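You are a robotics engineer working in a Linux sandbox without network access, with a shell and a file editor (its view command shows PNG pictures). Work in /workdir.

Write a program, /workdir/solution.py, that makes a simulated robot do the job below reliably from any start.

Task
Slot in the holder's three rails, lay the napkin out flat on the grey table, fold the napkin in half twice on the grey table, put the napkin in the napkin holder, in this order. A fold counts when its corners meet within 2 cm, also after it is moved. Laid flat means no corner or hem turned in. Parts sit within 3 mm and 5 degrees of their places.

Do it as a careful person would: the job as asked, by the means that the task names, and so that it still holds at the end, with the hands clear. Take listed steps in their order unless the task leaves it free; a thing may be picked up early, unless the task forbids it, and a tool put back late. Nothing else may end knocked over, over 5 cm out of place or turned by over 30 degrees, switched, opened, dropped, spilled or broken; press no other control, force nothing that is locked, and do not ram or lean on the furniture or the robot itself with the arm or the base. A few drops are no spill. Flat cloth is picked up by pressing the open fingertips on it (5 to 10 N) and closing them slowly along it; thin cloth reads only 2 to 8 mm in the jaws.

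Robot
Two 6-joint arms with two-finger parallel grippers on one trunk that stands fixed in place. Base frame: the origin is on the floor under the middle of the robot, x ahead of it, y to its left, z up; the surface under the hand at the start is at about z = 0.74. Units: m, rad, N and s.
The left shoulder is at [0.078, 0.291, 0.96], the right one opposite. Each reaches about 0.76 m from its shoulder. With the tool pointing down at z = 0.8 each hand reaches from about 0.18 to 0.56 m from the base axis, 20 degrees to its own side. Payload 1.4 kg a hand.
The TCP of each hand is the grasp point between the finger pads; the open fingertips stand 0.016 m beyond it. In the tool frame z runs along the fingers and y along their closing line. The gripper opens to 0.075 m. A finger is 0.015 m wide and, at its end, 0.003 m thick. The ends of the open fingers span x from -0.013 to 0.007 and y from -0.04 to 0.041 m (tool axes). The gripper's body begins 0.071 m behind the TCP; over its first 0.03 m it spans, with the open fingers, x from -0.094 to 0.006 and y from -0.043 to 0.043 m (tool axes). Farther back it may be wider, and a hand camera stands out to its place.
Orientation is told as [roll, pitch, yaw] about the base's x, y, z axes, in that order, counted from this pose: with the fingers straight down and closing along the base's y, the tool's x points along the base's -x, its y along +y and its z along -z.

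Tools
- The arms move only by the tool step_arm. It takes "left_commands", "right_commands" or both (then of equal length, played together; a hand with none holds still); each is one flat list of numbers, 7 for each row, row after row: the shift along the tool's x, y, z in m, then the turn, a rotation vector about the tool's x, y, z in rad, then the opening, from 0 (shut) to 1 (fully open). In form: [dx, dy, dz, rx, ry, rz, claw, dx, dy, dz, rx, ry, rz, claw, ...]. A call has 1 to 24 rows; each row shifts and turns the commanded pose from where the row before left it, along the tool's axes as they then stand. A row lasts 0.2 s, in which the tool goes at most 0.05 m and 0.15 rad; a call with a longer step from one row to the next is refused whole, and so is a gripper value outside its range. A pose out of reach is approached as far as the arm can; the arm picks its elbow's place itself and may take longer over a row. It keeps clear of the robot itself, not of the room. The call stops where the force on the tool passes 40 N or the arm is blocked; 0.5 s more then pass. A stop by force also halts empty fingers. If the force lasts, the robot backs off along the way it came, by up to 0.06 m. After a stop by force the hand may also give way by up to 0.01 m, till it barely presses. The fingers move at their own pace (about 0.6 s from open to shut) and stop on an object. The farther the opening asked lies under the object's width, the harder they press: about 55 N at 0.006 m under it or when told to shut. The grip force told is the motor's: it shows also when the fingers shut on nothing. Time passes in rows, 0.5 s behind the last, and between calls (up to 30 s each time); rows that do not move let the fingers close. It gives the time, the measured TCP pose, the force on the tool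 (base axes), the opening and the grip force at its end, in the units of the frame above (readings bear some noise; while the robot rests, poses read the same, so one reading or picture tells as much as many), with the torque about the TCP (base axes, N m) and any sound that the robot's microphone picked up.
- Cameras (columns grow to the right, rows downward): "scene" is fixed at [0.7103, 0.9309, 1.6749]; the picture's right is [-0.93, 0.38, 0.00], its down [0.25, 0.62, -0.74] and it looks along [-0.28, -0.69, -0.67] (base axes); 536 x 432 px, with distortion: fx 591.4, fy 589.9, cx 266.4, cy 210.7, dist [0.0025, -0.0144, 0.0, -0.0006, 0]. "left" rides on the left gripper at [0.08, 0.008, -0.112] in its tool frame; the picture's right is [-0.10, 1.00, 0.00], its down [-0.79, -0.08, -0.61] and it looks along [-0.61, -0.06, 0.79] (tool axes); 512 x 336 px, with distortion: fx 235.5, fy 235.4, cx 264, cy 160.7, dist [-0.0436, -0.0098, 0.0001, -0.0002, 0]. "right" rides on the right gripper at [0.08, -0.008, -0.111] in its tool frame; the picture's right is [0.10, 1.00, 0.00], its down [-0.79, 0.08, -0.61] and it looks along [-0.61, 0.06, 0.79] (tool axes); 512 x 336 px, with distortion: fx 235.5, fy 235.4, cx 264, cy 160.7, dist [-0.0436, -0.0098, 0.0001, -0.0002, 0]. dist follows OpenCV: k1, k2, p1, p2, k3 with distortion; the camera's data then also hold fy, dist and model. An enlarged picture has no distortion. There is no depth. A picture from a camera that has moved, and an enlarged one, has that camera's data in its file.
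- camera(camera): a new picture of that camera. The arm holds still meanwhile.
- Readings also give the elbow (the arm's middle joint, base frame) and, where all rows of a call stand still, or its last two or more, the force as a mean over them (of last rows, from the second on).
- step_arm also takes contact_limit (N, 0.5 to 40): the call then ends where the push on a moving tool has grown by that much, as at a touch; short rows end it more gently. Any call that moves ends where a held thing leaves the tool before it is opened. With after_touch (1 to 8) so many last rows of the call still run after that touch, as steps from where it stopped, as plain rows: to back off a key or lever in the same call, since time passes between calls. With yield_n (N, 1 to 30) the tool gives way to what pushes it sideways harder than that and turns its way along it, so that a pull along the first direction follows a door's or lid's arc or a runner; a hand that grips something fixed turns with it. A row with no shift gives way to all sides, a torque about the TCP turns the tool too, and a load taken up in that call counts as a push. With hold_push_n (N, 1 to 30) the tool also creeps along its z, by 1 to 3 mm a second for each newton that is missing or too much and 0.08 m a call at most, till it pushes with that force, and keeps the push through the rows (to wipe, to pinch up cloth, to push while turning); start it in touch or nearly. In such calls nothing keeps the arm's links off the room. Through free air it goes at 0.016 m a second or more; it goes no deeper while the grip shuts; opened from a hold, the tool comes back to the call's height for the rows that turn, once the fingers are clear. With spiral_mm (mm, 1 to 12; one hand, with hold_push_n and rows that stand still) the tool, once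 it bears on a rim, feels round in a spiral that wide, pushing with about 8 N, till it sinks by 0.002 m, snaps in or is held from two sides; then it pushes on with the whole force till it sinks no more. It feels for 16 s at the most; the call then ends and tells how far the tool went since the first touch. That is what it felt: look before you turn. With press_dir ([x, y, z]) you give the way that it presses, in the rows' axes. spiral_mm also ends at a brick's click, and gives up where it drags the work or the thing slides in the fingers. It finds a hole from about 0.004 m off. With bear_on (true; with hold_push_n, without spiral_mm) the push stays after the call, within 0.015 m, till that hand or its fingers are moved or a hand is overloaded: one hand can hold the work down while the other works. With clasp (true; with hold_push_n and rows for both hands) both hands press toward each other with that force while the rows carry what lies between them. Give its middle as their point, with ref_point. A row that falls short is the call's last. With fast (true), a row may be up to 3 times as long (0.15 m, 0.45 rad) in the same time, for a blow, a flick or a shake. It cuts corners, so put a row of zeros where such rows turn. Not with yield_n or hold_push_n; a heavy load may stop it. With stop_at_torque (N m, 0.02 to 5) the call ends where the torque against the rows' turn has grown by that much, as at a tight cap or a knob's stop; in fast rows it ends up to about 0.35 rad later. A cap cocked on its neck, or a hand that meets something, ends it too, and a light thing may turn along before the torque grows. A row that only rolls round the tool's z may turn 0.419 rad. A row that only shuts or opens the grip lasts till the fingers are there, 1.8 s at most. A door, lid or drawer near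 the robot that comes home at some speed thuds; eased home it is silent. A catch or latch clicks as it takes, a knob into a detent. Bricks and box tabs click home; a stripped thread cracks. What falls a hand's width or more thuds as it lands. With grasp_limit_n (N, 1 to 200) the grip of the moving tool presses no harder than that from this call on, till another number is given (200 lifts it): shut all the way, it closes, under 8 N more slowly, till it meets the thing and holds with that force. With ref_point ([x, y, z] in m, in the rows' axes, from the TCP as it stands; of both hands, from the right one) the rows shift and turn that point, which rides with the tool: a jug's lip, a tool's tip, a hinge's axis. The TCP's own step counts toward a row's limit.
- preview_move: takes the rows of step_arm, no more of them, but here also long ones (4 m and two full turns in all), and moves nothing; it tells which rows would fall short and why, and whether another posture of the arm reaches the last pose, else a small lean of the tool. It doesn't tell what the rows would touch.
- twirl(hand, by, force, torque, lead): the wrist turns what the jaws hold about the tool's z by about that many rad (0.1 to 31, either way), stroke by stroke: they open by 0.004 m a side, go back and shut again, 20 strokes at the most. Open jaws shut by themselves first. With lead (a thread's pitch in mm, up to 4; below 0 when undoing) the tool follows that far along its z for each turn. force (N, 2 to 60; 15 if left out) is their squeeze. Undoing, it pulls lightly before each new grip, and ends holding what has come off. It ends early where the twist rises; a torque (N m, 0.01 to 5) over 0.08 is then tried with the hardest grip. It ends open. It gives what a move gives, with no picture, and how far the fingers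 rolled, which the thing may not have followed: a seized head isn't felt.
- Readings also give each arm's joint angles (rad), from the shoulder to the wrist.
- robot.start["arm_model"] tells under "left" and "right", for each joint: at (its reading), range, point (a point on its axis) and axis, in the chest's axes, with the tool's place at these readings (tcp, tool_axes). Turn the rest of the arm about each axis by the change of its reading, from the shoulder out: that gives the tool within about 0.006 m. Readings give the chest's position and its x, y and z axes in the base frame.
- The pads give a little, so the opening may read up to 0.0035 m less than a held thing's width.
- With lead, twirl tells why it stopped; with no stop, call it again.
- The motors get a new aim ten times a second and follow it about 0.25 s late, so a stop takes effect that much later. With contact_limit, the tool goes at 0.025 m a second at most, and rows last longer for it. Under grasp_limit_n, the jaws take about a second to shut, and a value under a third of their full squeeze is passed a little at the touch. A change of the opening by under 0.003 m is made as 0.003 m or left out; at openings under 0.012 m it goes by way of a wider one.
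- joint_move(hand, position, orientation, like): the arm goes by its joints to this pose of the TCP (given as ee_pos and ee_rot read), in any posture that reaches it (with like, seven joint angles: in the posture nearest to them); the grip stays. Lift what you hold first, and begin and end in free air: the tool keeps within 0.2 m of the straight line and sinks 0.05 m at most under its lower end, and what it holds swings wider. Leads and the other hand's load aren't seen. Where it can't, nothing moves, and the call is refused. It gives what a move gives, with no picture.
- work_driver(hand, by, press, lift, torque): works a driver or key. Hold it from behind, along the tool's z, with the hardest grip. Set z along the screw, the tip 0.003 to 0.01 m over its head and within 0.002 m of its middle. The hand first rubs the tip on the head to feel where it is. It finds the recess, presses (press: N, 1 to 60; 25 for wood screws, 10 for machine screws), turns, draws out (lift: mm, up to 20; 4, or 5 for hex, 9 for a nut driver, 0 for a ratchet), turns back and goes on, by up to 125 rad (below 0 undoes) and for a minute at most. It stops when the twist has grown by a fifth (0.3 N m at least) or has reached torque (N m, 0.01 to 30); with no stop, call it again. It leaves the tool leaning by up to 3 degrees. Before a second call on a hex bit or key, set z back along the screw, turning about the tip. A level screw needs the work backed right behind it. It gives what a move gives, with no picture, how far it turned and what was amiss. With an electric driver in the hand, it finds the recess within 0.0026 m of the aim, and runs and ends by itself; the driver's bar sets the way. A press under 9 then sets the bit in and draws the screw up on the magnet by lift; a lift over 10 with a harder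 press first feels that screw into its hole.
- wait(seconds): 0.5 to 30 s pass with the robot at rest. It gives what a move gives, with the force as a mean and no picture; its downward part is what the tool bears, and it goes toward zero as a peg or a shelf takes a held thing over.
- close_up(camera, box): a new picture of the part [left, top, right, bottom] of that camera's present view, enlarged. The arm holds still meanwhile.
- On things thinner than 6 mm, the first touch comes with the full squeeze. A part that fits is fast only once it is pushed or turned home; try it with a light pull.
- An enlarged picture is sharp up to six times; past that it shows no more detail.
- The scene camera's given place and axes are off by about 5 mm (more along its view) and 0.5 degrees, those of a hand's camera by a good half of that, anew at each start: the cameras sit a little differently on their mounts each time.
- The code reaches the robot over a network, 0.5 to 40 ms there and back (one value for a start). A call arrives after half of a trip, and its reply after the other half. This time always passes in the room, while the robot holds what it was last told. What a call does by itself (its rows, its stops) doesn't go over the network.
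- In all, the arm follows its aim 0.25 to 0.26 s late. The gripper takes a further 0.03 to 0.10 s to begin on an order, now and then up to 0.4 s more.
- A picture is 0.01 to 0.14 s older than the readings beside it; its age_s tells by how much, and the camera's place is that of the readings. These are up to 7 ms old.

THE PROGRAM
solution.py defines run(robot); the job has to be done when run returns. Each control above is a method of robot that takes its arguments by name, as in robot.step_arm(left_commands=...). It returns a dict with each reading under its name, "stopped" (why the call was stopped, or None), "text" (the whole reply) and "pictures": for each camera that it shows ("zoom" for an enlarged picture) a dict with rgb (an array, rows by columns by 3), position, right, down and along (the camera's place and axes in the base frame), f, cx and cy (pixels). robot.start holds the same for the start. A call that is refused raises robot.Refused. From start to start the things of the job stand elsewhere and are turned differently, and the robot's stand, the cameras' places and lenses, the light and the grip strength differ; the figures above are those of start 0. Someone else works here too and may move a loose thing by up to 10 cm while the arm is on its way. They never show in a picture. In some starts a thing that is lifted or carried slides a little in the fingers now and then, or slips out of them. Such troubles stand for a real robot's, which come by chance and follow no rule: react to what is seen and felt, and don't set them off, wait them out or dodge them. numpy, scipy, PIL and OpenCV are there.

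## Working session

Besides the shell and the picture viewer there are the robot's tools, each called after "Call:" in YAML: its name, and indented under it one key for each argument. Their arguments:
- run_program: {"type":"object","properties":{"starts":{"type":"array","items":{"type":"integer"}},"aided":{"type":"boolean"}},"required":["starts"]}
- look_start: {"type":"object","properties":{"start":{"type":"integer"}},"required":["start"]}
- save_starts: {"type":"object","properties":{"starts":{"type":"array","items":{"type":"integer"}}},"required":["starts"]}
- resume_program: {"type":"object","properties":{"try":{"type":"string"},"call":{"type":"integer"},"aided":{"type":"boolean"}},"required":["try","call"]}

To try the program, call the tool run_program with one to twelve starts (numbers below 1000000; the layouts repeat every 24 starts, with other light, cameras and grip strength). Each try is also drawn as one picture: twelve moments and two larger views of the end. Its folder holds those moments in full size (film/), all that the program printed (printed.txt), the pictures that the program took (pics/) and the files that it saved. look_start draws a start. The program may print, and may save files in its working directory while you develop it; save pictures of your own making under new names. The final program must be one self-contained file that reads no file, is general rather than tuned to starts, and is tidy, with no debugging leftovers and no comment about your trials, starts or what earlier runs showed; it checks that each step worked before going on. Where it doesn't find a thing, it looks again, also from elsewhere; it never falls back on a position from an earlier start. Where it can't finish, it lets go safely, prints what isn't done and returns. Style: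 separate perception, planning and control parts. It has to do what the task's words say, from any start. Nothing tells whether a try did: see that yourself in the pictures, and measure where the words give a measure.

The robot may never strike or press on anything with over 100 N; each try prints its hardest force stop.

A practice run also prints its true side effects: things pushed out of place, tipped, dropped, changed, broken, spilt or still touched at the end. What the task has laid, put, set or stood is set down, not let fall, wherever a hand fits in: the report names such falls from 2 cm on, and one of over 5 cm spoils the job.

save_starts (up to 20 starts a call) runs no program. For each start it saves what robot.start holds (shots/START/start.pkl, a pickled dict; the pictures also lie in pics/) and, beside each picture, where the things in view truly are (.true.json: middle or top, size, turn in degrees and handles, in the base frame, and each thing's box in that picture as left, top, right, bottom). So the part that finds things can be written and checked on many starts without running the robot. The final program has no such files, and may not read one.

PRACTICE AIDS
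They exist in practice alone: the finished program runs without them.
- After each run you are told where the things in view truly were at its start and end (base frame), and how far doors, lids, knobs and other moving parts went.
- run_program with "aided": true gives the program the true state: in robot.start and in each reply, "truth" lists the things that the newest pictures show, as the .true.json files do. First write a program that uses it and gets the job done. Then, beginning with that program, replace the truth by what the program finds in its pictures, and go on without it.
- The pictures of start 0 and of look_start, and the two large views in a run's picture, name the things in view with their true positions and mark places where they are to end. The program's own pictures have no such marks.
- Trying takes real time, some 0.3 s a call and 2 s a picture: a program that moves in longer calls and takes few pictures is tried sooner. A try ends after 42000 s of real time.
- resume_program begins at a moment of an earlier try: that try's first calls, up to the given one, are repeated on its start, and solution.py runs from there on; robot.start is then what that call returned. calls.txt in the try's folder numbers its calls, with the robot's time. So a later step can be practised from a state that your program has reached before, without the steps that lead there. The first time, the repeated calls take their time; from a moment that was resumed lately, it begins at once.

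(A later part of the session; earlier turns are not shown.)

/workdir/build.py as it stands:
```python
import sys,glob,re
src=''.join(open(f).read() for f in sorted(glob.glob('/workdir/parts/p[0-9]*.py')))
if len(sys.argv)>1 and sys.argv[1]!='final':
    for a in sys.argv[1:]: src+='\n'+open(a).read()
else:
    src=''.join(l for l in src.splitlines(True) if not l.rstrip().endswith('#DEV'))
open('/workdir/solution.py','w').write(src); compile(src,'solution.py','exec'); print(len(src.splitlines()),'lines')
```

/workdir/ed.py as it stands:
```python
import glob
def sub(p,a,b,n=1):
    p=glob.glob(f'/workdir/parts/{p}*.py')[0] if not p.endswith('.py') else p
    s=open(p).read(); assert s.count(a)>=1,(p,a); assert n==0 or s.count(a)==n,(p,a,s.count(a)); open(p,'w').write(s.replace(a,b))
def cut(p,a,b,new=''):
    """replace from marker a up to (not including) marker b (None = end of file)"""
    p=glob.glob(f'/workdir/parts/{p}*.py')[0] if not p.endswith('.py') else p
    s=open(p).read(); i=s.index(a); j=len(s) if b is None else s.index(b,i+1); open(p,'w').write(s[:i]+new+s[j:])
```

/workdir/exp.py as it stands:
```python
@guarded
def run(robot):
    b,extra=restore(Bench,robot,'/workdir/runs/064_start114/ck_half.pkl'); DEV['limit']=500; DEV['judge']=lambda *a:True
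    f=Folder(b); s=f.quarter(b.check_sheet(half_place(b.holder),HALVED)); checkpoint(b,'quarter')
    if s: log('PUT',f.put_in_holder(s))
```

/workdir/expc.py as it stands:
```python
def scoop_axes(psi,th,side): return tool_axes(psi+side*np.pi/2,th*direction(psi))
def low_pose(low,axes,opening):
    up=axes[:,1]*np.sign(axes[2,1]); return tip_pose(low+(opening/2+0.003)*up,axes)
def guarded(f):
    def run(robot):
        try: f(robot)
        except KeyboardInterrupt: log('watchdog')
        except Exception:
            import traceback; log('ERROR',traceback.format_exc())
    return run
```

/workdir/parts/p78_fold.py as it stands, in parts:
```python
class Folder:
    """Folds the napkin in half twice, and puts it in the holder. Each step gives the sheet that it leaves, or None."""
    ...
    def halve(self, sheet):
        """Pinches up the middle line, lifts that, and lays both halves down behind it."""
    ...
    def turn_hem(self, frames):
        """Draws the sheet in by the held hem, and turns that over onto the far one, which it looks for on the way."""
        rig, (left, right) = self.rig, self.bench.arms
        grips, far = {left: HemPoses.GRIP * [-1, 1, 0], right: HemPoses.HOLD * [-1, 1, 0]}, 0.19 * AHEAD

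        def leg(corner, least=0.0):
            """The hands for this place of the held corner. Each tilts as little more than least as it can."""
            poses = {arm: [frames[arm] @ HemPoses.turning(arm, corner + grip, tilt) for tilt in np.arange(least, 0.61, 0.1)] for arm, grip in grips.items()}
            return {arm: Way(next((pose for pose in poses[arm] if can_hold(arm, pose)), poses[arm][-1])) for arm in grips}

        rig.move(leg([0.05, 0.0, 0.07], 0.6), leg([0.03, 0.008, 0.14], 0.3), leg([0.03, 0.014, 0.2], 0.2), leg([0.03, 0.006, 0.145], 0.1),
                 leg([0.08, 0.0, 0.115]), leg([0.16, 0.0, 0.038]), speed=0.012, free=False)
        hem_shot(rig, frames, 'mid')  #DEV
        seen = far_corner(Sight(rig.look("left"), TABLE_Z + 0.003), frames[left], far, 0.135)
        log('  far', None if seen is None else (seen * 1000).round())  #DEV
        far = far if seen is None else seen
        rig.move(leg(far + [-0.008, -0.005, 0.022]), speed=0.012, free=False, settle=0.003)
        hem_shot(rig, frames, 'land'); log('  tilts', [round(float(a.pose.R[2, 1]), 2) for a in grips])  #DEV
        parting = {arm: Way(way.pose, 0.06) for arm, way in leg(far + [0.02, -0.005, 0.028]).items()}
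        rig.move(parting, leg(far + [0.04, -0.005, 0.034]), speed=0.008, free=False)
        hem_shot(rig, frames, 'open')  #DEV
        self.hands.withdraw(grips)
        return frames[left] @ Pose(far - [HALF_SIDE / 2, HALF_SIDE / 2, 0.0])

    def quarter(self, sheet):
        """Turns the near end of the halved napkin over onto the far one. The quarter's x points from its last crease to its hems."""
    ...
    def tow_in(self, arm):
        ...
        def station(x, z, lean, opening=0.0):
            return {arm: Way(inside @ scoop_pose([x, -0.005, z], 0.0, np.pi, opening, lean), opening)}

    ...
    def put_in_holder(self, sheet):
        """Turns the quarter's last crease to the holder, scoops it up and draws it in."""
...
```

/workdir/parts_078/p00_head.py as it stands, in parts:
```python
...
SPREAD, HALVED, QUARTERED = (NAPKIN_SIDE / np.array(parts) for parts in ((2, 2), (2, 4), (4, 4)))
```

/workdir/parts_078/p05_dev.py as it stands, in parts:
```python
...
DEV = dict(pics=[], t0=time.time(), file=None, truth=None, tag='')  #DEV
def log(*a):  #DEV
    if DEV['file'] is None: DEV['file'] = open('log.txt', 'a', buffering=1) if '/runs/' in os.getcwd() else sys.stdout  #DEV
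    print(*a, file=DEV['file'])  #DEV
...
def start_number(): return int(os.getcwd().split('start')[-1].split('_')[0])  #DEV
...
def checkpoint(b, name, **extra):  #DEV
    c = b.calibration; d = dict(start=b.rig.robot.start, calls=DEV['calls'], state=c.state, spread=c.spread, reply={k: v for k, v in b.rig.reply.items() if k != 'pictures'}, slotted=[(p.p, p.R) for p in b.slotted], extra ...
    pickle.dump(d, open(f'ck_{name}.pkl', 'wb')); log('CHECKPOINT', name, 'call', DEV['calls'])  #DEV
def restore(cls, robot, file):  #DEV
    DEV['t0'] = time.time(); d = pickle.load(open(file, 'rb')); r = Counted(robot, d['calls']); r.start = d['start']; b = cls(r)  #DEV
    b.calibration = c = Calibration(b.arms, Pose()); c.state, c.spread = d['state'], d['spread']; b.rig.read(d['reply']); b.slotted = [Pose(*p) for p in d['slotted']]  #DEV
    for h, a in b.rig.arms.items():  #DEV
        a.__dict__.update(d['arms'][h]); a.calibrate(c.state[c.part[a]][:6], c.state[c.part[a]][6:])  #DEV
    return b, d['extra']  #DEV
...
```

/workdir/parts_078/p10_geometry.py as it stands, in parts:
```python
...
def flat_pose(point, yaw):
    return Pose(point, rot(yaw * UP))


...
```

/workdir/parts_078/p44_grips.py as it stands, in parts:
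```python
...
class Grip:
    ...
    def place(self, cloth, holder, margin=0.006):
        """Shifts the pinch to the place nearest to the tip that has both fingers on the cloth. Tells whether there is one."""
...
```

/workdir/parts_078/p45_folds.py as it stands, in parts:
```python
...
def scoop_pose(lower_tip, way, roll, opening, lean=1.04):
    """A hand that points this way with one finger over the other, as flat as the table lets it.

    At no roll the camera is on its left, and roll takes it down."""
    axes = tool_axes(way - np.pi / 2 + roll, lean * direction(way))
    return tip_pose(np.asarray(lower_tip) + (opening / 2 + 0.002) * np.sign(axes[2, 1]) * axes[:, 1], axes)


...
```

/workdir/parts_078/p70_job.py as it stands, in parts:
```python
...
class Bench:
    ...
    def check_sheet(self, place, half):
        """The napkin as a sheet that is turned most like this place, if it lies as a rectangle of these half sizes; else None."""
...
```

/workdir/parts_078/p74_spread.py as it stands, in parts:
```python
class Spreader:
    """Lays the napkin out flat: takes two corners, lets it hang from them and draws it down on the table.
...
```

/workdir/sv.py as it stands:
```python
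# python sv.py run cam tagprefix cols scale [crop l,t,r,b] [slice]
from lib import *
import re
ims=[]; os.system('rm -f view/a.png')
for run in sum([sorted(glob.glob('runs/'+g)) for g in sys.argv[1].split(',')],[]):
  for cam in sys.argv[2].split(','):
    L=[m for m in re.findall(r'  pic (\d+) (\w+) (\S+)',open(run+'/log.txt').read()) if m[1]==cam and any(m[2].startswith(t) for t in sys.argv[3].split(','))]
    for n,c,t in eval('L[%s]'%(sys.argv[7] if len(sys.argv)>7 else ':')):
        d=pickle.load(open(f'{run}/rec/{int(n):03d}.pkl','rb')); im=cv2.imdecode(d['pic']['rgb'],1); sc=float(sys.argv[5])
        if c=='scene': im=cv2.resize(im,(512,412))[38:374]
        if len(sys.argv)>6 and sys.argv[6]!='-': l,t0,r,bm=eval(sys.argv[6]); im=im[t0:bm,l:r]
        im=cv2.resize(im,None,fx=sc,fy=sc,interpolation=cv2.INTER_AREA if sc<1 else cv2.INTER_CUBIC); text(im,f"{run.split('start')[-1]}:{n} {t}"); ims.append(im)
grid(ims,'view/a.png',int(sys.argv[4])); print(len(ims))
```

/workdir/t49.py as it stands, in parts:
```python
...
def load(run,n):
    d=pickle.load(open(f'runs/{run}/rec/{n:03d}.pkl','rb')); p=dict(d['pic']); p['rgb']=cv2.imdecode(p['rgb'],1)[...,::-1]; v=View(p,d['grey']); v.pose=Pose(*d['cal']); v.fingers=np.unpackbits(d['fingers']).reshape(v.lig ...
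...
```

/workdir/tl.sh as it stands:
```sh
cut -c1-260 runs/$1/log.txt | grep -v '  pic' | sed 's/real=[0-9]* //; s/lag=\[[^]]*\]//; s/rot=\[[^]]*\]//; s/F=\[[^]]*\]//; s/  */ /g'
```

```bash
cd /workdir && sh tl.sh 079_start114 | grep -v '^ t=' | cut -c1-220; python sv.py '079*' scene,left,right z-,loose,drawn,shut,held 6 0.55
```

```text
 cal chi 0.0 err [0. 0. 0.]
 cal chi 0.0 err [0. 0. 0.]
NAPKIN check2 open 0.52 top 0.758 [[360, 20, 741], [642, -161, 741], [653, -172, 742], [384, 23, 741]] sides [ 24. 335. 16. 332.]
GAPS2 xy gaps [ 16. 24. 317. 332. 335. 350.]
SHEET [ 465. -133.] -0.62 [341. 165.] rim [14. 5. 5. 5. 4.] unseen 0 place [ 498. -137.] -0.55
SLIDE ('right', array([ 0.465, -0.133, 0.74 ]), array([ 0.498, -0.137, 0.74 ]), 0.07)
 pressed right [-0.4 -0.6 -1.4] tilt -0.2
NAPKIN check2 open 0.52 top 0.758 [[377, 9, 741], [667, -161, 741], [679, -172, 742], [401, 12, 741]] sides [ 24. 336. 16. 333.]
GAPS2 xy gaps [ 16. 24. 317. 333. 336. 352.]
SHEET [ 489. -139.] -0.59 [340. 165.] rim [13. 6. 6. 6. 5.] unseen 0 place [ 498. -137.] -0.55
 corner left (-1, 1) 132 [-9.8 -9.2 0. ] 0.08
 corner right (-1, -1) 125 [ 1.7 -4.4 0. ] 0.072
 pressed left [ 0.4 1.3 -1.2] tilt -0.1
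NAPKIN z-under open 0.48 top 0.76 [[354, -30, 741], [655, -156, 741], [667, -164, 742], [376, -28, 741]] sides [ 22. 326. 14. 321.]
 scooped 0.0023 -48.0
NAPKIN z-held open 0.49 top 0.77 [[377, 3, 741], [665, -169, 741], [676, -179, 742], [401, 6, 741]] sides [ 24. 335. 15. 331.]
NAPKIN z-ready open 0.46 top 0.85 [[376, 24, 753], [653, -167, 741], [662, -178, 742], [393, 20, 745]] sides [ 19. 337. 14. 334.]
HEM ready 0.0746 0.0023 [[-10, 0, 13], [326, -6, 1], [340, -10, 2], [6, 6, 5], [10, 12, 123], [44, -100, 93]]
 hem across [0.002 0.03 ]
 hem across [-0.015 0.015]
NAPKIN z-aside open 0.48 top 0.799 [[382, 17, 762], [651, -164, 741], [661, -175, 742], [392, 15, 754]] sides [ 13. 325. 15. 330.]
HEM aside 0.0746 0.0023 [[-1, -2, 22], [323, -4, 1], [338, -8, 2], [8, 2, 14], [46, -55, 42], [42, -137, 45]]
NAPKIN z-mid open 0.25 top 0.814 [[492, -53, 811], [527, -84, 741], [537, -94, 742], [493, -49, 794]] sides [17. 84. 14. 82.]
HEM mid 0.002 0.0023 [[129, 0, 71], [176, -6, 1], [189, -9, 2], [128, 4, 54], [135, -46, 44], [139, -129, 40]]
 far [191. -6. 0.]
NAPKIN z-land open 0.25 top 0.79 [[500, -71, 786], [530, -91, 741], [540, -101, 742], [509, -73, 774]] sides [15. 58. 14. 53.]
HEM land 0.002 0.0023 [[146, -10, 46], [182, -10, 1], [196, -13, 2], [155, -7, 34], [153, -57, 20], [161, -143, 23]]
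 tilts [0.2, 0.43]
NAPKIN z-open open 0.28 top 0.76 [[549, -96, 742], [530, -90, 741], [540, -100, 741], [560, -102, 741]] sides [13. 20. 14. 20.]
HEM open 0.0604 0.0604 [[201, -4, 2], [181, -10, 1], [195, -12, 1], [213, -3, 1], [204, -58, 41], [213, -142, 37]]
NAPKIN check4 open 0.28 top 0.76 [[549, -96, 742], [530, -90, 741], [540, -100, 741], [560, -102, 741]] sides [13. 20. 14. 20.]
GAPS4 xy gaps [10. 13. 14. 20. 20. 32.]
SHEET [ 438. -126.] -0.57 [180. 169.] rim [12. 9. 9. 7. 5.] unseen 0 place [ 426. -116.] -0.59
CHECKPOINT quarter call 331
 holder left score 0.28 agree 128 2
 cal chi 0.3 err [-1.6 1.4 -0.9 -3.9 -4.4 0. ]
SLIDE ('right', array([ 0.438, -0.126, 0.74 ]), array([ 0.534, -0.143, 0.74 ]), -0.92)
 pressed right [-0.1 0.3 -1.3] tilt 0.0
NAPKIN check4 open 0.28 top 0.758 [[616, -205, 742], [606, -184, 741], [606, -198, 741], [618, -214, 741]] sides [ 9. 23. 14. 20.]
GAPS4 xy gaps [ 9. 12. 14. 20. 23. 32.]
SHEET [ 517. -141.] -1.39 [179. 167.] rim [11. 8. 6. 6. 5.] unseen 0 place [ 534. -143.] -1.48
 over left 387 [0.5 1.2 0. ] 0.019 [176. 169.]
 pressed right [ 1.9 -1. 0.4] tilt -0.1
NAPKIN z-under open 0.26 top 0.776 [[610, -151, 741], [600, -130, 741], [599, -144, 741], [611, -161, 741]] sides [10. 23. 14. 21.]
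 scooped 0.0096 -56.0
NAPKIN z-held open 0.27 top 0.773 [[609, -148, 741], [600, -126, 741], [599, -140, 741], [610, -158, 741]] sides [10. 24. 14. 21.]
NAPKIN z-tow open 0.2 top 0.848 [[645, -60, 741], [634, -38, 741], [634, -52, 741], [646, -70, 741]] sides [10. 25. 14. 22.]
NAPKIN z-laid open 0.25 top 0.799 [[638, 128, 749], [626, 141, 749], [623, 127, 749], [637, 118, 749]] sides [10. 18. 14. 17.]
NAPKIN check4 open 0.27 top 0.769 [[638, 127, 749], [626, 141, 749], [623, 127, 749], [637, 118, 749]] sides [ 9. 18. 14. 17.]
GAPS4 xy gaps [ 9. 14. 15. 17. 18. 25.]
SHEET [549. 211.] -1.56 [182. 165.] rim [13. 9. 9. 8. 7.] unseen 0 place [542. 207.] -1.55
PUT <<run_path>.Sheet object at 0x7fe72c3033b0>
25
```

View /workdir/view/a.png

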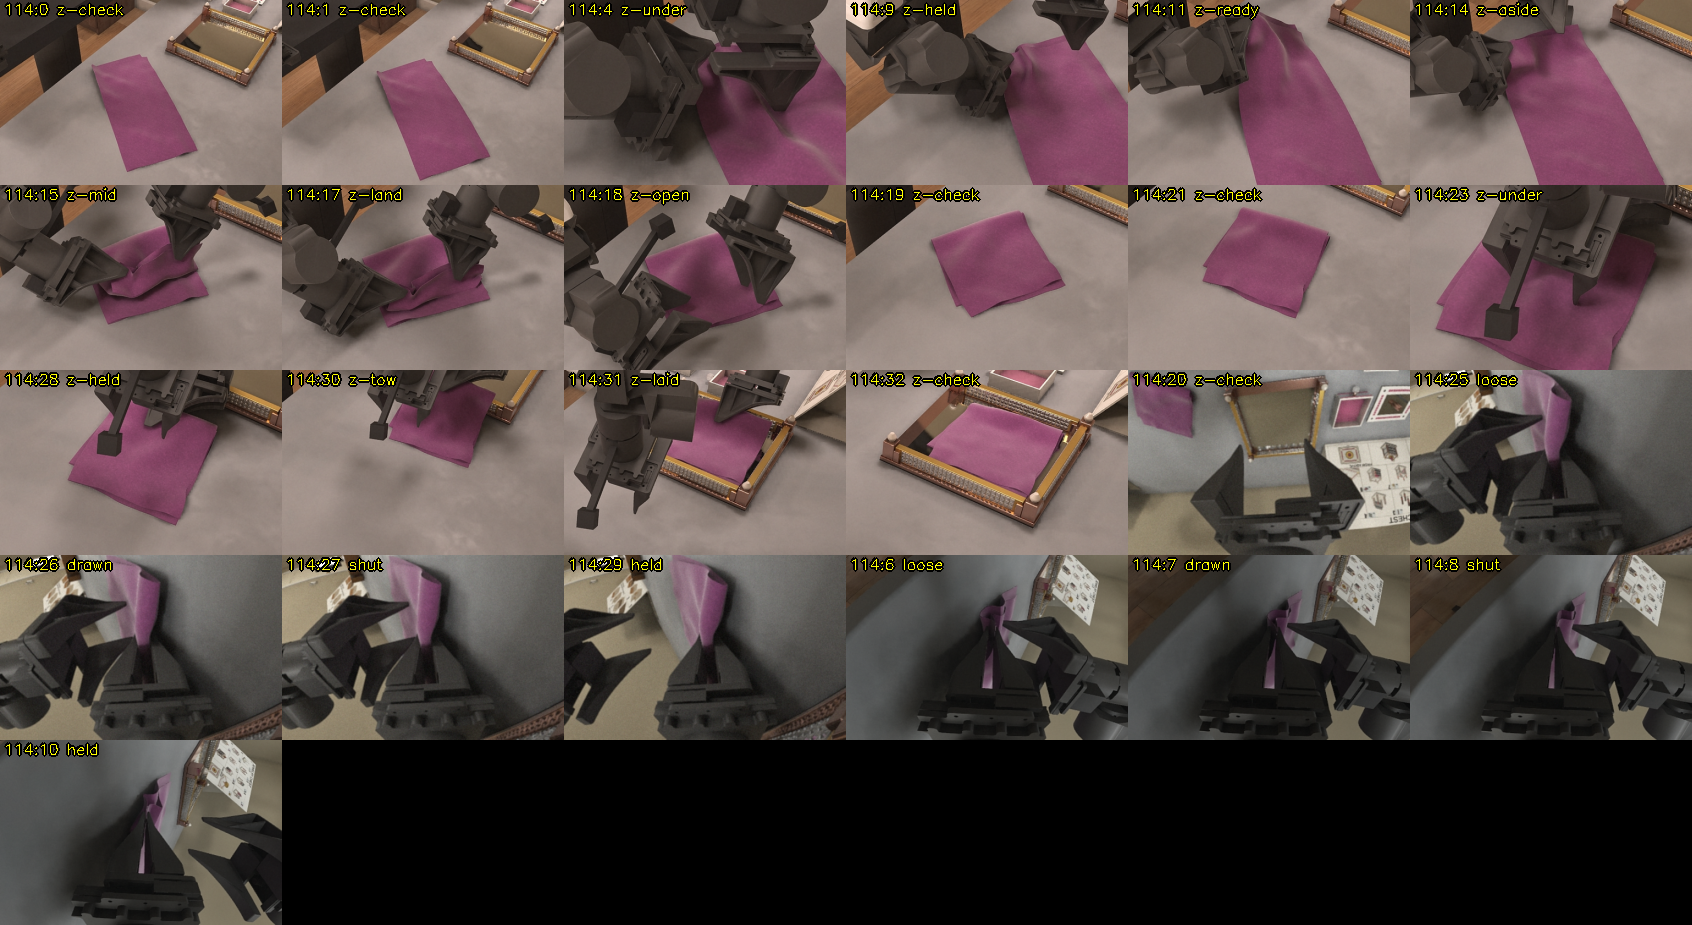

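```bash
cd /workdir && cat > t61.py <<'EOF'
import pickle,cv2,numpy as np,glob
ims=[]
for r,n in (('074',None),('078',17),('079',16)):
    for f in sorted(glob.glob(f'runs/{r}_start114/rec/*.pkl')):
        d=pickle.load(open(f,'rb'))
        if d['cam']=='left' and d['tag']=='mid' and (n is None or f.endswith(f'{n:03d}.pkl')):
            im=cv2.imdecode(d['pic']['rgb'],1)[0:170,20:400][::-1,::-1]
            im=cv2.resize(im,None,fx=3.2,fy=3.2,interpolation=cv2.INTER_CUBIC); ims.append(np.clip(im*1.5,0,255).astype(np.uint8)); print(f)
cv2.imwrite('view/a.png',np.vstack(ims))
EOF
python t61.py
```

```text
runs/074_start114/rec/010.pkl
runs/078_start114/rec/017.pkl
runs/079_start114/rec/016.pkl
```

View /workdir/view/a.png

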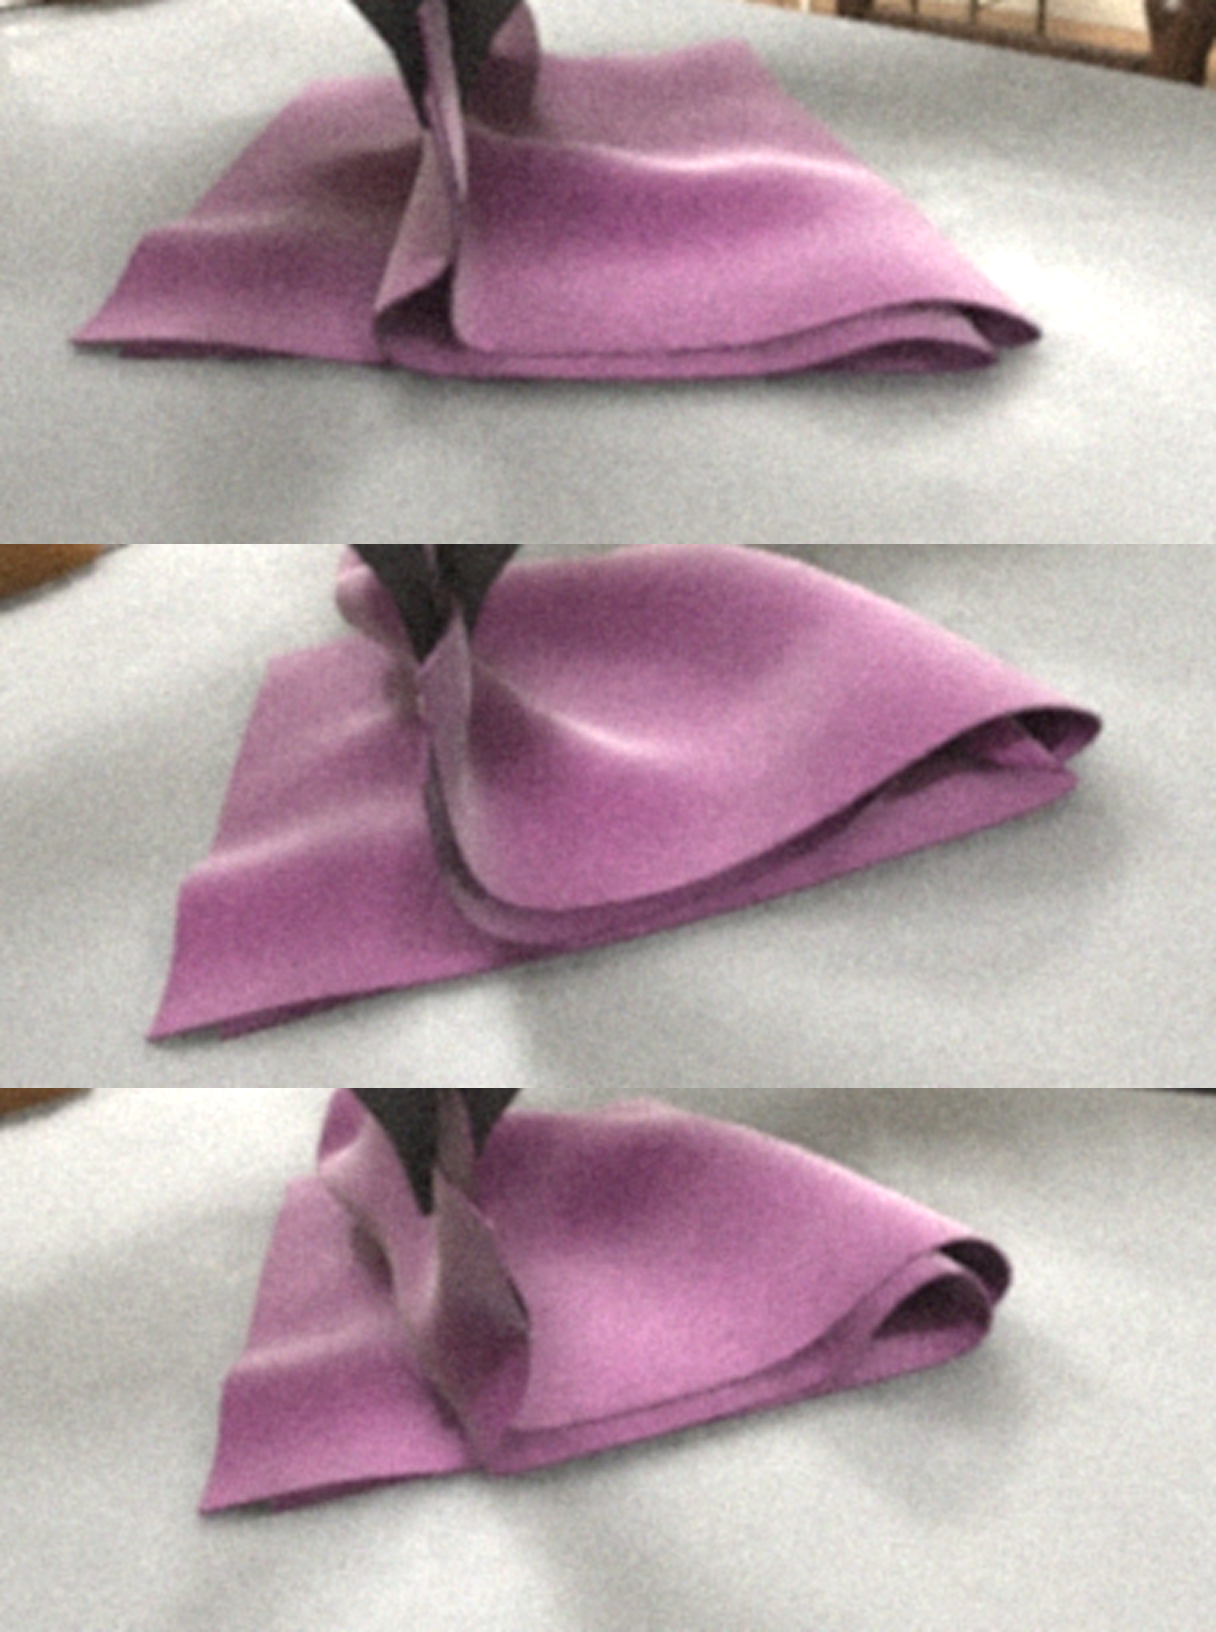

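```bash
cd /workdir && cat > t60.py <<'EOF'
from ed import *
sub('p78','''leg([0.03, 0.008, 0.14], 0.3), leg([0.03, 0.014, 0.2], 0.2), leg([0.03, 0.006, 0.145], 0.1),
                 leg([0.08, 0.0, 0.115]), leg([0.16, 0.0, 0.038]), speed''','''leg([0.03, 0.003, 0.14], 0.3), leg([0.03, 0.005, 0.2], 0.2), leg([0.03, -0.004, 0.145], 0.1),
                 leg([0.07, -0.01, 0.11]), leg([0.135, -0.012, 0.04]), speed''')
sub('p78','far, 0.135)','far, 0.125)')
sub('p78','far + [-0.008, -0.005, 0.022]','far + [-0.021, -0.008, 0.022]')
sub('p78','far + [0.02, -0.005, 0.028]','far + [0.006, -0.008, 0.028]')
sub('p78','far + [0.04, -0.005, 0.034]','far + [0.028, -0.008, 0.036]')
sub('p78','scoop_pose([x, -0.005, z]','scoop_pose([x, -0.009, z]')
open('exp.py','w').write('''@guarded
def run(robot):
    b,extra=restore(Bench,robot,glob.glob(f'/workdir/runs/061_start{start_number()}/ck_flat_*.pkl')[0]); DEV['limit']=600; DEV['judge']=lambda *a:True
    f=Folder(b); s=b.check_sheet(flat_pose(Spreader(b).place(.44,0),0),SPREAD)
    s=f.halve(s); checkpoint(b,'half')
    if s: s=f.quarter(s); checkpoint(b,'quarter')
    if s: log('PUT',f.put_in_holder(s))
'''.replace('@guarded','import glob\n@guarded'))
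EOF
python t60.py && python build.py expc.py exp.py && ls runs/061_start{114,117,123}/ck_* && cat parts/p74*.py exp_full.py
```

```text
2663 lines
runs/061_start114/ck_cal.pkl
runs/061_start114/ck_flat_238.pkl
runs/061_start114/ck_fold1_276.pkl
runs/061_start114/ck_fold2_347.pkl
runs/061_start114/ck_rails.pkl
runs/061_start114/ck_round_139.pkl
runs/061_start114/ck_round_184.pkl
runs/061_start114/ck_round_205.pkl
runs/061_start114/ck_round_352.pkl
runs/061_start114/ck_round_375.pkl
runs/061_start114/ck_round_397.pkl
runs/061_start114/ck_round_419.pkl
runs/061_start114/ck_round_445.pkl
runs/061_start114/ck_round_457.pkl
runs/061_start114/ck_round_479.pkl
runs/061_start114/ck_round_503.pkl
runs/061_start114/ck_round_530.pkl
runs/061_start114/ck_round_570.pkl
runs/061_start114/ck_round_594.pkl
runs/061_start117/ck_cal.pkl
runs/061_start117/ck_flat_417.pkl
runs/061_start117/ck_fold1_465.pkl
runs/061_start117/ck_rails.pkl
runs/061_start117/ck_round_325.pkl
runs/061_start117/ck_round_358.pkl
runs/061_start117/ck_round_385.pkl
runs/061_start117/ck_round_473.pkl
runs/061_start117/ck_round_485.pkl
runs/061_start117/ck_round_497.pkl
runs/061_start117/ck_round_523.pkl
runs/061_start117/ck_round_535.pkl
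runs/061_start117/ck_round_560.pkl
runs/061_start117/ck_round_595.pkl
runs/061_start117/ck_round_608.pkl
runs/061_start117/ck_round_643.pkl
runs/061_start117/ck_round_651.pkl
runs/061_start117/ck_round_664.pkl
runs/061_start117/ck_round_678.pkl
runs/061_start117/ck_round_718.pkl
runs/061_start123/ck_cal.pkl
runs/061_start123/ck_flat_246.pkl
runs/061_start123/ck_fold1_278.pkl
runs/061_start123/ck_fold2_320.pkl
runs/061_start123/ck_rails.pkl
runs/061_start123/ck_round_137.pkl
runs/061_start123/ck_round_186.pkl
runs/061_start123/ck_round_211.pkl
runs/061_start123/ck_round_325.pkl
runs/061_start123/ck_round_351.pkl
runs/061_start123/ck_round_374.pkl
runs/061_start123/ck_round_387.pkl
runs/061_start123/ck_round_401.pkl
runs/061_start123/ck_round_423.pkl
runs/061_start123/ck_round_437.pkl
runs/061_start123/ck_round_450.pkl
runs/061_start123/ck_round_476.pkl
runs/061_start123/ck_round_488.pkl
runs/061_start123/ck_round_511.pkl
runs/061_start123/ck_round_524.pkl
runs/061_start123/ck_round_549.pkl


class Spreader:
    """Lays the napkin out flat: takes two corners, lets it hang from them and draws it down on the table.

    A pinched hem keeps a curl toward its underside, and lands open only when that side comes up. So the hems are taken
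    in turn, and every other round turns the napkin over."""

    HANG, FREE = 0.32, NAPKIN_SIDE - Grip.CREST - 0.031
    FULL_SPAN = 0.285
    ACROSS = direction(np.pi / 2)
    ROUNDS = 40

    def __init__(self, bench, shun=()):
        self.bench, self.rig, self.hands = bench, bench.rig, ClothHands(bench)
        self.shun, self.turn_over, self.slides = list(shun), False, 0

    def lay_flat(self):
        """Gives the napkin as a sheet, once it lies flat."""
        bench, best, stale, stacked = self.bench, 0.0, 0, bool(self.shun)
        for _ in range(self.ROUNDS):
            DEV['round'] = _  #DEV
            sheet = bench.check_sheet(Pose(self.middle), SPREAD)
            if sheet is not None:
                checkpoint(bench, f'flat_{DEV["calls"]}')  #DEV
                return sheet
            DEV['tag'] = f'survey{_}'  #DEV
            napkin = bench.survey(self.middle)
            checkpoint(bench, f'round_{DEV["calls"]}')  #DEV
            if napkin is None or not napkin.found:
                raise Halt("the napkin was not found")
            share = napkin.area / NAPKIN_SIDE ** 2
            best, stale = (share, 0) if share > best + 0.04 else (best, stale + 1)
            log(f'AREA {share:.2f}')  #DEV
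            afresh = stale > (5 if best < 0.75 else 11)
            self.try_once(napkin, Grip.NARROW if share < 0.62 and (stale % 2 or stacked) else Grip.WIDE, afresh)
            best, stacked = best * (not afresh), stacked and self.slides > 0
            stale -= self.slides > 0
        raise Halt("the napkin is not laid out flat")

    @property
    def near(self):
        """How far ahead the near hem is to lie, for the left hand to reach the far one."""
        x, y, _ = self.bench.holder.p
        return max(np.interp(y, (0.15, 0.2), (0.22, 0.245)), x - TABLE_BEFORE + 0.008)

    @property
    def middle(self):
        return self.place(self.near + NAPKIN_SIDE / 2, 0.0)

    def place(self, x, height, width=NAPKIN_SIDE):
        """The middle of a hem that lies across the table, beside the holder."""
        return np.array([x, min(self.bench.holder.p[1] - BASE_HALF - 0.04, 0.04) - max(width, NAPKIN_SIDE) / 2, TABLE_Z + height])

    def aim(self, grips):
        """Hovers over the grips and finds their tips again from close by. Tells whether the cloth is still there."""
        self.bench.travel({grip.arm: hovering(grip.pose) for grip in grips}, JAW_TRAVEL)
        DEV['tag'] = 'hover'  #DEV
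        for grip in grips:
            sight = Sight(self.rig.look(grip.arm.name))
            region = np.linalg.norm(TABLE_CHART.points(TABLE_Z) - grip.point, axis=-1) < 0.06
            near = [corner for corner in sight.corners(region)
                    if norm(corner.point - grip.corner.point) < 0.04 and corner.inward @ grip.corner.inward > 0.6]
            corner = min(near, key=lambda c: c.flaw + 50 * norm(c.point - grip.corner.point), default=None)
            if corner is not None and corner.flaw < 3.5:
                log('  re-aim', grip.arm.name, ((corner.point - grip.corner.point) * 1000).round(), f'{grip.corner.flaw:.1f} -> {corner.flaw:.1f}')  #DEV
                corner.flaw = min(corner.flaw, grip.corner.flaw)
                grip.corner = corner
            if not grip.place(sight.cloth | ~sight.known & region, self.bench.holder):
                return False
        return True

    def take(self, grips):
        """Pinches the cloth at the grips. Gives those that hold it."""
        empty = grips
        for tilt in (0.0, 0.02, -0.02):
            if not empty or not self.aim(empty):
                break
            arms = self.hands.pinch({grip.arm: tilted(grip.pose, tilt) for grip in empty}, grips[0].opening,
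                                    [grip.arm for grip in empty if grip.corner.flaw < 1.8])
            empty = [grip for grip in empty if grip.arm in arms]
        return [grip for grip in grips if grip not in empty]

    def tow(self, arm):
        """Lets the napkin hang from one hand and lays it down across the table."""
        first, last = self.place(0.42, self.HANG) + 0.1 * self.ACROSS, self.place(0.42, 0.015) - 0.2 * self.ACROSS
        if arm is self.rig.left:
            first[1], last[1] = max(last[1], -0.22), first[1] + 0.03
        yaw = np.clip(tool_yaw(arm.goal), *np.sort([-1.6 * arm.side, 0.6 * arm.side]))
        self.rig.go(arm, arm.goal.shifted(max(0.0, TABLE_Z + 0.1 - arm.tip[2]) * UP))
        self.bench.rest([self.rig.other(arm)])
        self.bench.travel({arm: carry_pose(first, yaw)})
        self.rig.go(arm, carry_pose(last, yaw), speed=0.03)
        self.hands.let_go([arm], 0.04)

    def hang(self, grips, top):
        """Lifts both grips till the hem hangs across at top, and draws it taut. Gives the hands' yaws and span."""
        rig, hands = self.rig, self.hands
        begin = {grip.arm: tool_yaw(grip.pose) for grip in grips}
        yaws = {grip.arm: begin[grip.arm] + wrap(-grip.arm.side * np.pi / 2 - heading(grip.hem)) for grip in grips}
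        line, middle = rig.left.tip - rig.right.tip, at_height((rig.left.tip + rig.right.tip) / 2, TABLE_Z + 0.12)
        span = min(norm(line) - 0.005, 0.33)
        rig.move({arm: Way(arm.goal.shifted(0.08 * UP)) for arm in yaws},
                 *[hands.abreast({arm: begin[arm] + part * (yaws[arm] - begin[arm]) for arm in yaws}, middle + part * (top - middle),
                                 direction(heading(line) + part * wrap(np.pi / 2 - heading(line))), span + part * max(0.0, 0.18 - span))
                   for part in (0.25, 0.5, 0.75, 1.0)], speed=0.03)
        span = hands.stretch(yaws, top, self.ACROSS, max(span, 0.18), 0.4)
        zoom(rig, 'z-hang', top - 0.15 * UP, 0.2); log(f'HANG span {span:.3f} yaws {np.round(list(yaws.values()), 2)}')  #DEV
        return yaws, span

    def draw_down(self, yaws, span, stations):
        """Takes both hands through stations of x, height and tilt. Tells whether they still hold the napkin."""
        if len(self.hands.holding()) == 2:
            self.rig.move(*[self.hands.abreast(yaws, self.place(x, height, span + 0.025), self.ACROSS, span, tilt)
                            for x, height, tilt in stations], speed=0.025, free=False)
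        return len(self.hands.holding()) == 2

    def lay(self, grips, sense):
        """Draws the hanging napkin down on the table, away from the robot (sense 1) or toward it (-1).

        Gives where each hand landed, or None if one lost it."""
        if sense > 0:
            first, last, tilt = 0.205, self.near + self.FREE, 0.0
        else:
            first, last, tilt = self.near + 0.41, self.near + NAPKIN_SIDE - self.FREE - 0.03 * self.turn_over, 0.8
        yaws, span = self.hang(grips, self.place(first + 0.08 * sense, self.HANG))
        touched = (last - sense * (self.FREE - 0.03), self.FREE - 0.015, 0.7 * tilt)
        stations = [(first, self.FREE + 0.04, tilt), (first, self.FREE + 0.02, tilt), *np.linspace(touched, (last, 0.012, 0.45 * sense), 5)]
        if not self.draw_down(yaws, span, stations):
            return None
        ends, ahead = {arm: at_height(arm.tip, TABLE_Z) for arm in yaws}, sense * direction(0.0)
        poses = {arm: pinch_pose(arm, end + 0.04 * ahead, yaws[arm], 0.14, self.bench.holder)[0] for arm, end in ends.items()}
        if self.turn_over or None in poses.values() or not self.FULL_SPAN < span < NAPKIN_SIDE:
            log('  let go', [p is None for p in poses.values()])  #DEV
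            self.hands.let_go(list(yaws))
        else:
            DEV['peep'] = 'judge' in DEV; peep(self.rig, 'landed', yaws); log('FIX')  #DEV
            self.hands.draw_out({arm: pose.shifted(-0.035 * ahead) for arm, pose in poses.items()}, ahead)
            DEV['peep'] = False  #DEV
        return ends

    def try_once(self, napkin, opening, afresh):
        """Takes the napkin up and lays it down again; afresh, by one corner alone. Slides it nearer first where that pays."""
        bench, holder = self.bench, self.bench.holder
        hems = [] if afresh else likely_hems(napkin, self.shun)
        cost, grips = choose_grips(napkin, hems, bench.arms, holder, opening)
        log('  hems', [(round(c, 1), a.point[:2].round(2).tolist(), b.point[:2].round(2).tolist()) for c, a, b in hems[:3]], round(cost, 1))  #DEV
        if hems and cost > hems[0][0] + 1.2 and self.slides < 2:
            motion = bring_within_reach(napkin, *hems[0][1:], holder)
            if self.hands.slide(napkin.spots(unit(motion @ napkin.centre - napkin.centre)), motion):
                self.shun, self.slides = [(motion @ place, cost) for place, cost in self.shun], self.slides + 1
                return
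        grips, self.slides = grips or choose_tow(napkin, bench.arms, holder, opening, self.shun), 0
        if not grips:
            raise Halt("the napkin lies out of reach")
        sense = 1 if len(grips) == 2 and trails_near(grips, napkin) != self.turn_over else -1
        log('GRIPS', [(g.corner.point[:2].round(3).tolist(), round(g.corner.flaw, 1), round(float(g.cost), 2)) for g in grips], f"{'away' if sense > 0 else 'toward'}{'f' * self.turn_over}{'n' * (opening < .05)}{'*' * (len(grips) == 2 and hold_hem(grips))}:{corner_ids(grips)}")  #DEV
        bench.rest([self.rig.other(grips[0].arm)] if len(grips) == 1 else [])
        held = self.take(grips)
        if len(held) < len(grips) and (not held or napkin.area > 0.4 * NAPKIN_SIDE ** 2):
            log('TAKE failed')  #DEV
            for grip in held:
                self.hands.unpinch([grip.arm], opening)
            self.shun += [(grip.corner.point, 1.5) for grip in grips if grip not in held]
            return
        ends = self.lay(held, sense) if len(held) == 2 else None
        if ends is not None:
            self.shun, self.turn_over = [(end + [0.03 * sense, 0.0, 0.0], 2.0) for end in ends.values()], not self.turn_over
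            return
        for arm in self.hands.holding():
            log('TOW')  #DEV
            self.tow(arm)
        self.shun, self.turn_over = [], False
def run(robot):
    DEV['limit']=1800; DEV['truth']=robot.start.get('truth'); b=Bench(Counted(robot)); k=start_number()
    def judge(b,sheet,layers):
        DEV['peep']=False; t=truth('napkin')
        if not t: return False
        c=corners_true(); sides=np.linalg.norm(c-np.roll(c,1,0),axis=1); gaps=np.sort(np.linalg.norm(c[:,None]-c[None],axis=-1)[np.triu_indices(4,1)])
        if layers>1:
            DEV['tag']=f'surveyL{layers:.0f}'; b.survey(sheet.frame.p)
            return gaps[1]<.025 if layers==2 else gaps[-1]<.035
        return t[0]['lies_open']>=.96 and sides.min()>.317
    DEV['judge']=judge
    try:
        b.find_holder(); checkpoint(b,'cal'); RailFitter(b).fit_all(); checkpoint(b,'rails')
        for _ in range(3):
            f=Folder(b); q=f.fold_twice(Spreader(b).lay_flat())
            if q is not None: log('DONE',f.put_in_holder(q)); break
    except KeyboardInterrupt: log('watchdog')
    except Halt as e: log('HALT',e)
    except Exception:
        import traceback; log('ERROR',traceback.format_exc())
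```

Call:
resume_program:
  try: "061_start114"
  call: 238
  aided: true

```text
start 114: the program ran to its end; ended at 529 s after 141 calls; force stops 0; side effects: none; picture: runs/080_start114/film.png
truly, at the start (base frame, m): rhinestone rail middle [0.264, 0.147, 0.752], turned 85.0 degrees; rhinestone rail middle [0.327, 0.24, 0.752], turned 79.0 degrees; rhinestone rail middle [0.381, 0.214, 0.752], turned -87.0 degrees; napkin middle [0.458, -0.144, 0.755], its own corners [[0.508, -0.11, 0.741], [0.546, -0.179, 0.751], [0.445, -0.303, 0.741], [0.383, -0.041, 0.741]], 37% lying open; grey table top [0.595, -0.07, 0.74], turned -90.0 degrees; napkin holder top [0.54, 0.205, 0.748], turned -90.0 degrees; napkin holder middle [0.54, 0.205, 0.766], turned -90.0 degrees; little drawer middle [0.344, 0.455, 0.755], turned -90.0 degrees; little drawer middle [0.499, 0.415, 0.755], turned -90.0 degrees; little drawer middle [0.344, 0.58, 0.755], turned -90.0 degrees; chest top middle [0.505, 0.558, 0.755], turned -90.0 degrees
truly, at the end (base frame, m): rhinestone rail middle [0.539, 0.091, 0.76], turned -180.0 degrees; rhinestone rail middle [0.538, 0.321, 0.76], turned -180.0 degrees; rhinestone rail middle [0.654, 0.206, 0.76], turned -90.0 degrees; napkin middle [0.489, -0.149, 0.741], its own corners [[0.393, 0.01, 0.741], [0.669, -0.175, 0.741], [0.669, -0.178, 0.741], [0.397, 0.009, 0.744]], 51% lying open; grey table top [0.595, -0.07, 0.74], turned -90.0 degrees; napkin holder top [0.54, 0.206, 0.748], turned -90.0 degrees; little drawer middle [0.344, 0.455, 0.755], turned -90.0 degrees; little drawer middle [0.344, 0.58, 0.755], turned -90.0 degrees; little drawer middle [0.499, 0.415, 0.755], turned -90.0 degrees; red tape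 gun middle [0.449, -0.576, 0.769], turned 10.0 degrees; chest top middle [0.505, 0.558, 0.755], turned -90.0 degrees; napkin holder middle [0.54, 0.206, 0.766], turned -90.0 degrees; brown carton left bottom flap middle [0.358, -0.765, 0.748], turned to 0.0 degrees (shut 90.0, open 0.0); chest base middle [0.495, 0.73, 0.812], turned -90.0 degrees; brown carton left wall middle [0.445, -0.765, 0.748], turned to 2.0 degrees (shut 90.0, open 0.0); brown carton front bottom flap middle [0.354, -0.79, 0.742], turned to 0.0 degrees (shut 90.0, open 0.0)
truly, parts that move: brown carton left bottom flap turns from 90 (shut) to 0 (open) degrees: 0 at the start, 0 to 0 on the way, 0 at the end; brown carton left wall turns from 90 (shut) to 0 (open) degrees: 2 at the start, 2 to 2 on the way, 2 at the end; brown carton front bottom flap turns from 90 (shut) to 0 (open) degrees: 0 at the start, 0 to 0 on the way, 0 at the end
```

```bash
cd /workdir && sh tl.sh 080_start114 | grep -v '^ t=\|^NAPKIN z' | cut -c1-220; python sv.py '080*' scene z-check,z-land,z-laid,z-pinched 5 0.6
```

```text
 cal chi 0.0 err [0. 0. 0.]
 cal chi 0.0 err [0. 0. 0.]
NAPKIN check1 open 0.99 top 0.748 [[267, 48, 741], [256, -288, 741], [590, -295, 741], [601, 30, 742]] sides [334. 336. 334. 325.]
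GAPS1 xy gaps [325. 334. 334. 336. 469. 471.]
SHEET [ 422. -123.] -0.04 [330. 332.] rim [5. 4. 4. 4. 4.] unseen 0 place [ 440. -125.] 0.0
 over left 300 [ 5.5 -4.1 0. ] 0.013 [332. 330.]
 corner left (-1, np.float64(1.0)) 134 [-0.8 0.7 0. ] -0.012
 corner left (1, np.float64(1.0)) 133 [ 0.5 -3.1 0. ] 0.005
 over right 398 [ -1.9 -11.2 0. ] 0.033 [327. 330.]
 corner right (-1, np.float64(-1.0)) 128 [0.3 7.9 0. ] 0.001
 corner right (1, np.float64(-1.0)) 119 [7.2 3.9 0. ] 0.057
FOLD {'left': [0.43, 0.019, 0.74, -1.61, 0.2], 'right': [0.423, -0.275, 0.74, -1.61, 0.3]}
 slips {'left': np.float64(-0.0), 'right': np.float64(-1.6)}
 pressed left [-1.6 0. -1.2] tilt -0.2
 pressed right [-1.6 -0.3 -0.8] tilt -0.2
 widths {'left': 0.0017, 'right': 0.002} 0.045
 widths [0.0017, 0.002]
 widths [0.0017, 0.002]
NAPKIN check2 open 0.52 top 0.748 [[384, 25, 741], [669, -151, 741], [670, -155, 741], [388, 24, 744]] sides [ 5. 335. 4. 334.]
GAPS2 xy gaps [ 4. 4. 331. 334. 335. 338.]
SHEET [ 483. -130.] -0.55 [334. 166.] rim [4. 2. 2. 2. 2.] unseen 0 place [ 483. -137.] -0.55
CHECKPOINT half call 272
 corner left (-1, 1) 130 [-0. -2.5 0. ] 0.03
 corner right (-1, -1) 134 [ 3.5 -6.1 0. ] 0.032
 pressed left [ 0.1 2.1 -1.8] tilt -0.1
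 scooped 0.0 -44.0
NAPKIN check2 open 0.51 top 0.75 [[388, 21, 741], [668, -162, 741], [668, -166, 741], [392, 21, 744]] sides [ 5. 334. 4. 333.]
GAPS2 xy gaps [ 4. 4. 331. 333. 334. 337.]
SHEET [ 483. -135.] -0.59 [335. 165.] rim [7. 5. 3. 3. 3.] unseen 0 place [ 483. -130.] -0.55
 corner left (-1, 1) 129 [-0.2 -7.1 0. ] 0.052
 corner right (-1, -1) 129 [ 2.5 -1. 0. ] -0.007
 pressed left [-0.9 2.3 -0.9] tilt -0.3
 scooped 0.0 -47.0
NAPKIN check2 open 0.51 top 0.749 [[390, 20, 741], [669, -165, 741], [669, -168, 741], [394, 19, 744]] sides [ 5. 335. 3. 333.]
GAPS2 xy gaps [ 3. 4. 331. 333. 335. 336.]
SHEET [ 483. -138.] -0.59 [335. 165.] rim [6. 4. 4. 4. 3.] unseen 0 place [ 483. -135.] -0.59
 corner left (-1, 1) 130 [-0.2 -5. 0. ] 0.047
 corner right (-1, -1) 130 [ 1.6 -2.5 0. ] -0.009
 pressed left [0.1 0.1 0.2] tilt -0.1
 scooped 0.0 -48.0
NAPKIN check2 open 0.51 top 0.752 [[391, 15, 741], [668, -170, 741], [668, -173, 741], [395, 14, 744]] sides [ 5. 333. 3. 331.]
GAPS2 xy gaps [ 3. 4. 329. 331. 333. 335.]
SHEET [ 483. -143.] -0.59 [336. 165.] rim [9. 5. 5. 4. 4.] unseen 0 place [ 483. -138.] -0.59
 corner left (-1, 1) 129 [ 1.3 -4.9 0. ] 0.045
 corner right (-1, -1) 126 [0.8 2.1 0. ] -0.051
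 pressed left [-0.4 0.3 -0.4] tilt -0.2
 scooped 0.0 -47.0
NAPKIN check2 open 0.51 top 0.749 [[393, 10, 741], [669, -175, 741], [669, -178, 741], [397, 9, 744]] sides [ 5. 332. 3. 330.]
GAPS2 xy gaps [ 3. 4. 328. 330. 332. 334.]
SHEET [ 484. -148.] -0.59 [334. 165.] rim [6. 4. 4. 4. 4.] unseen 0 place [ 483. -143.] -0.59
CHECKPOINT quarter call 379
8
```

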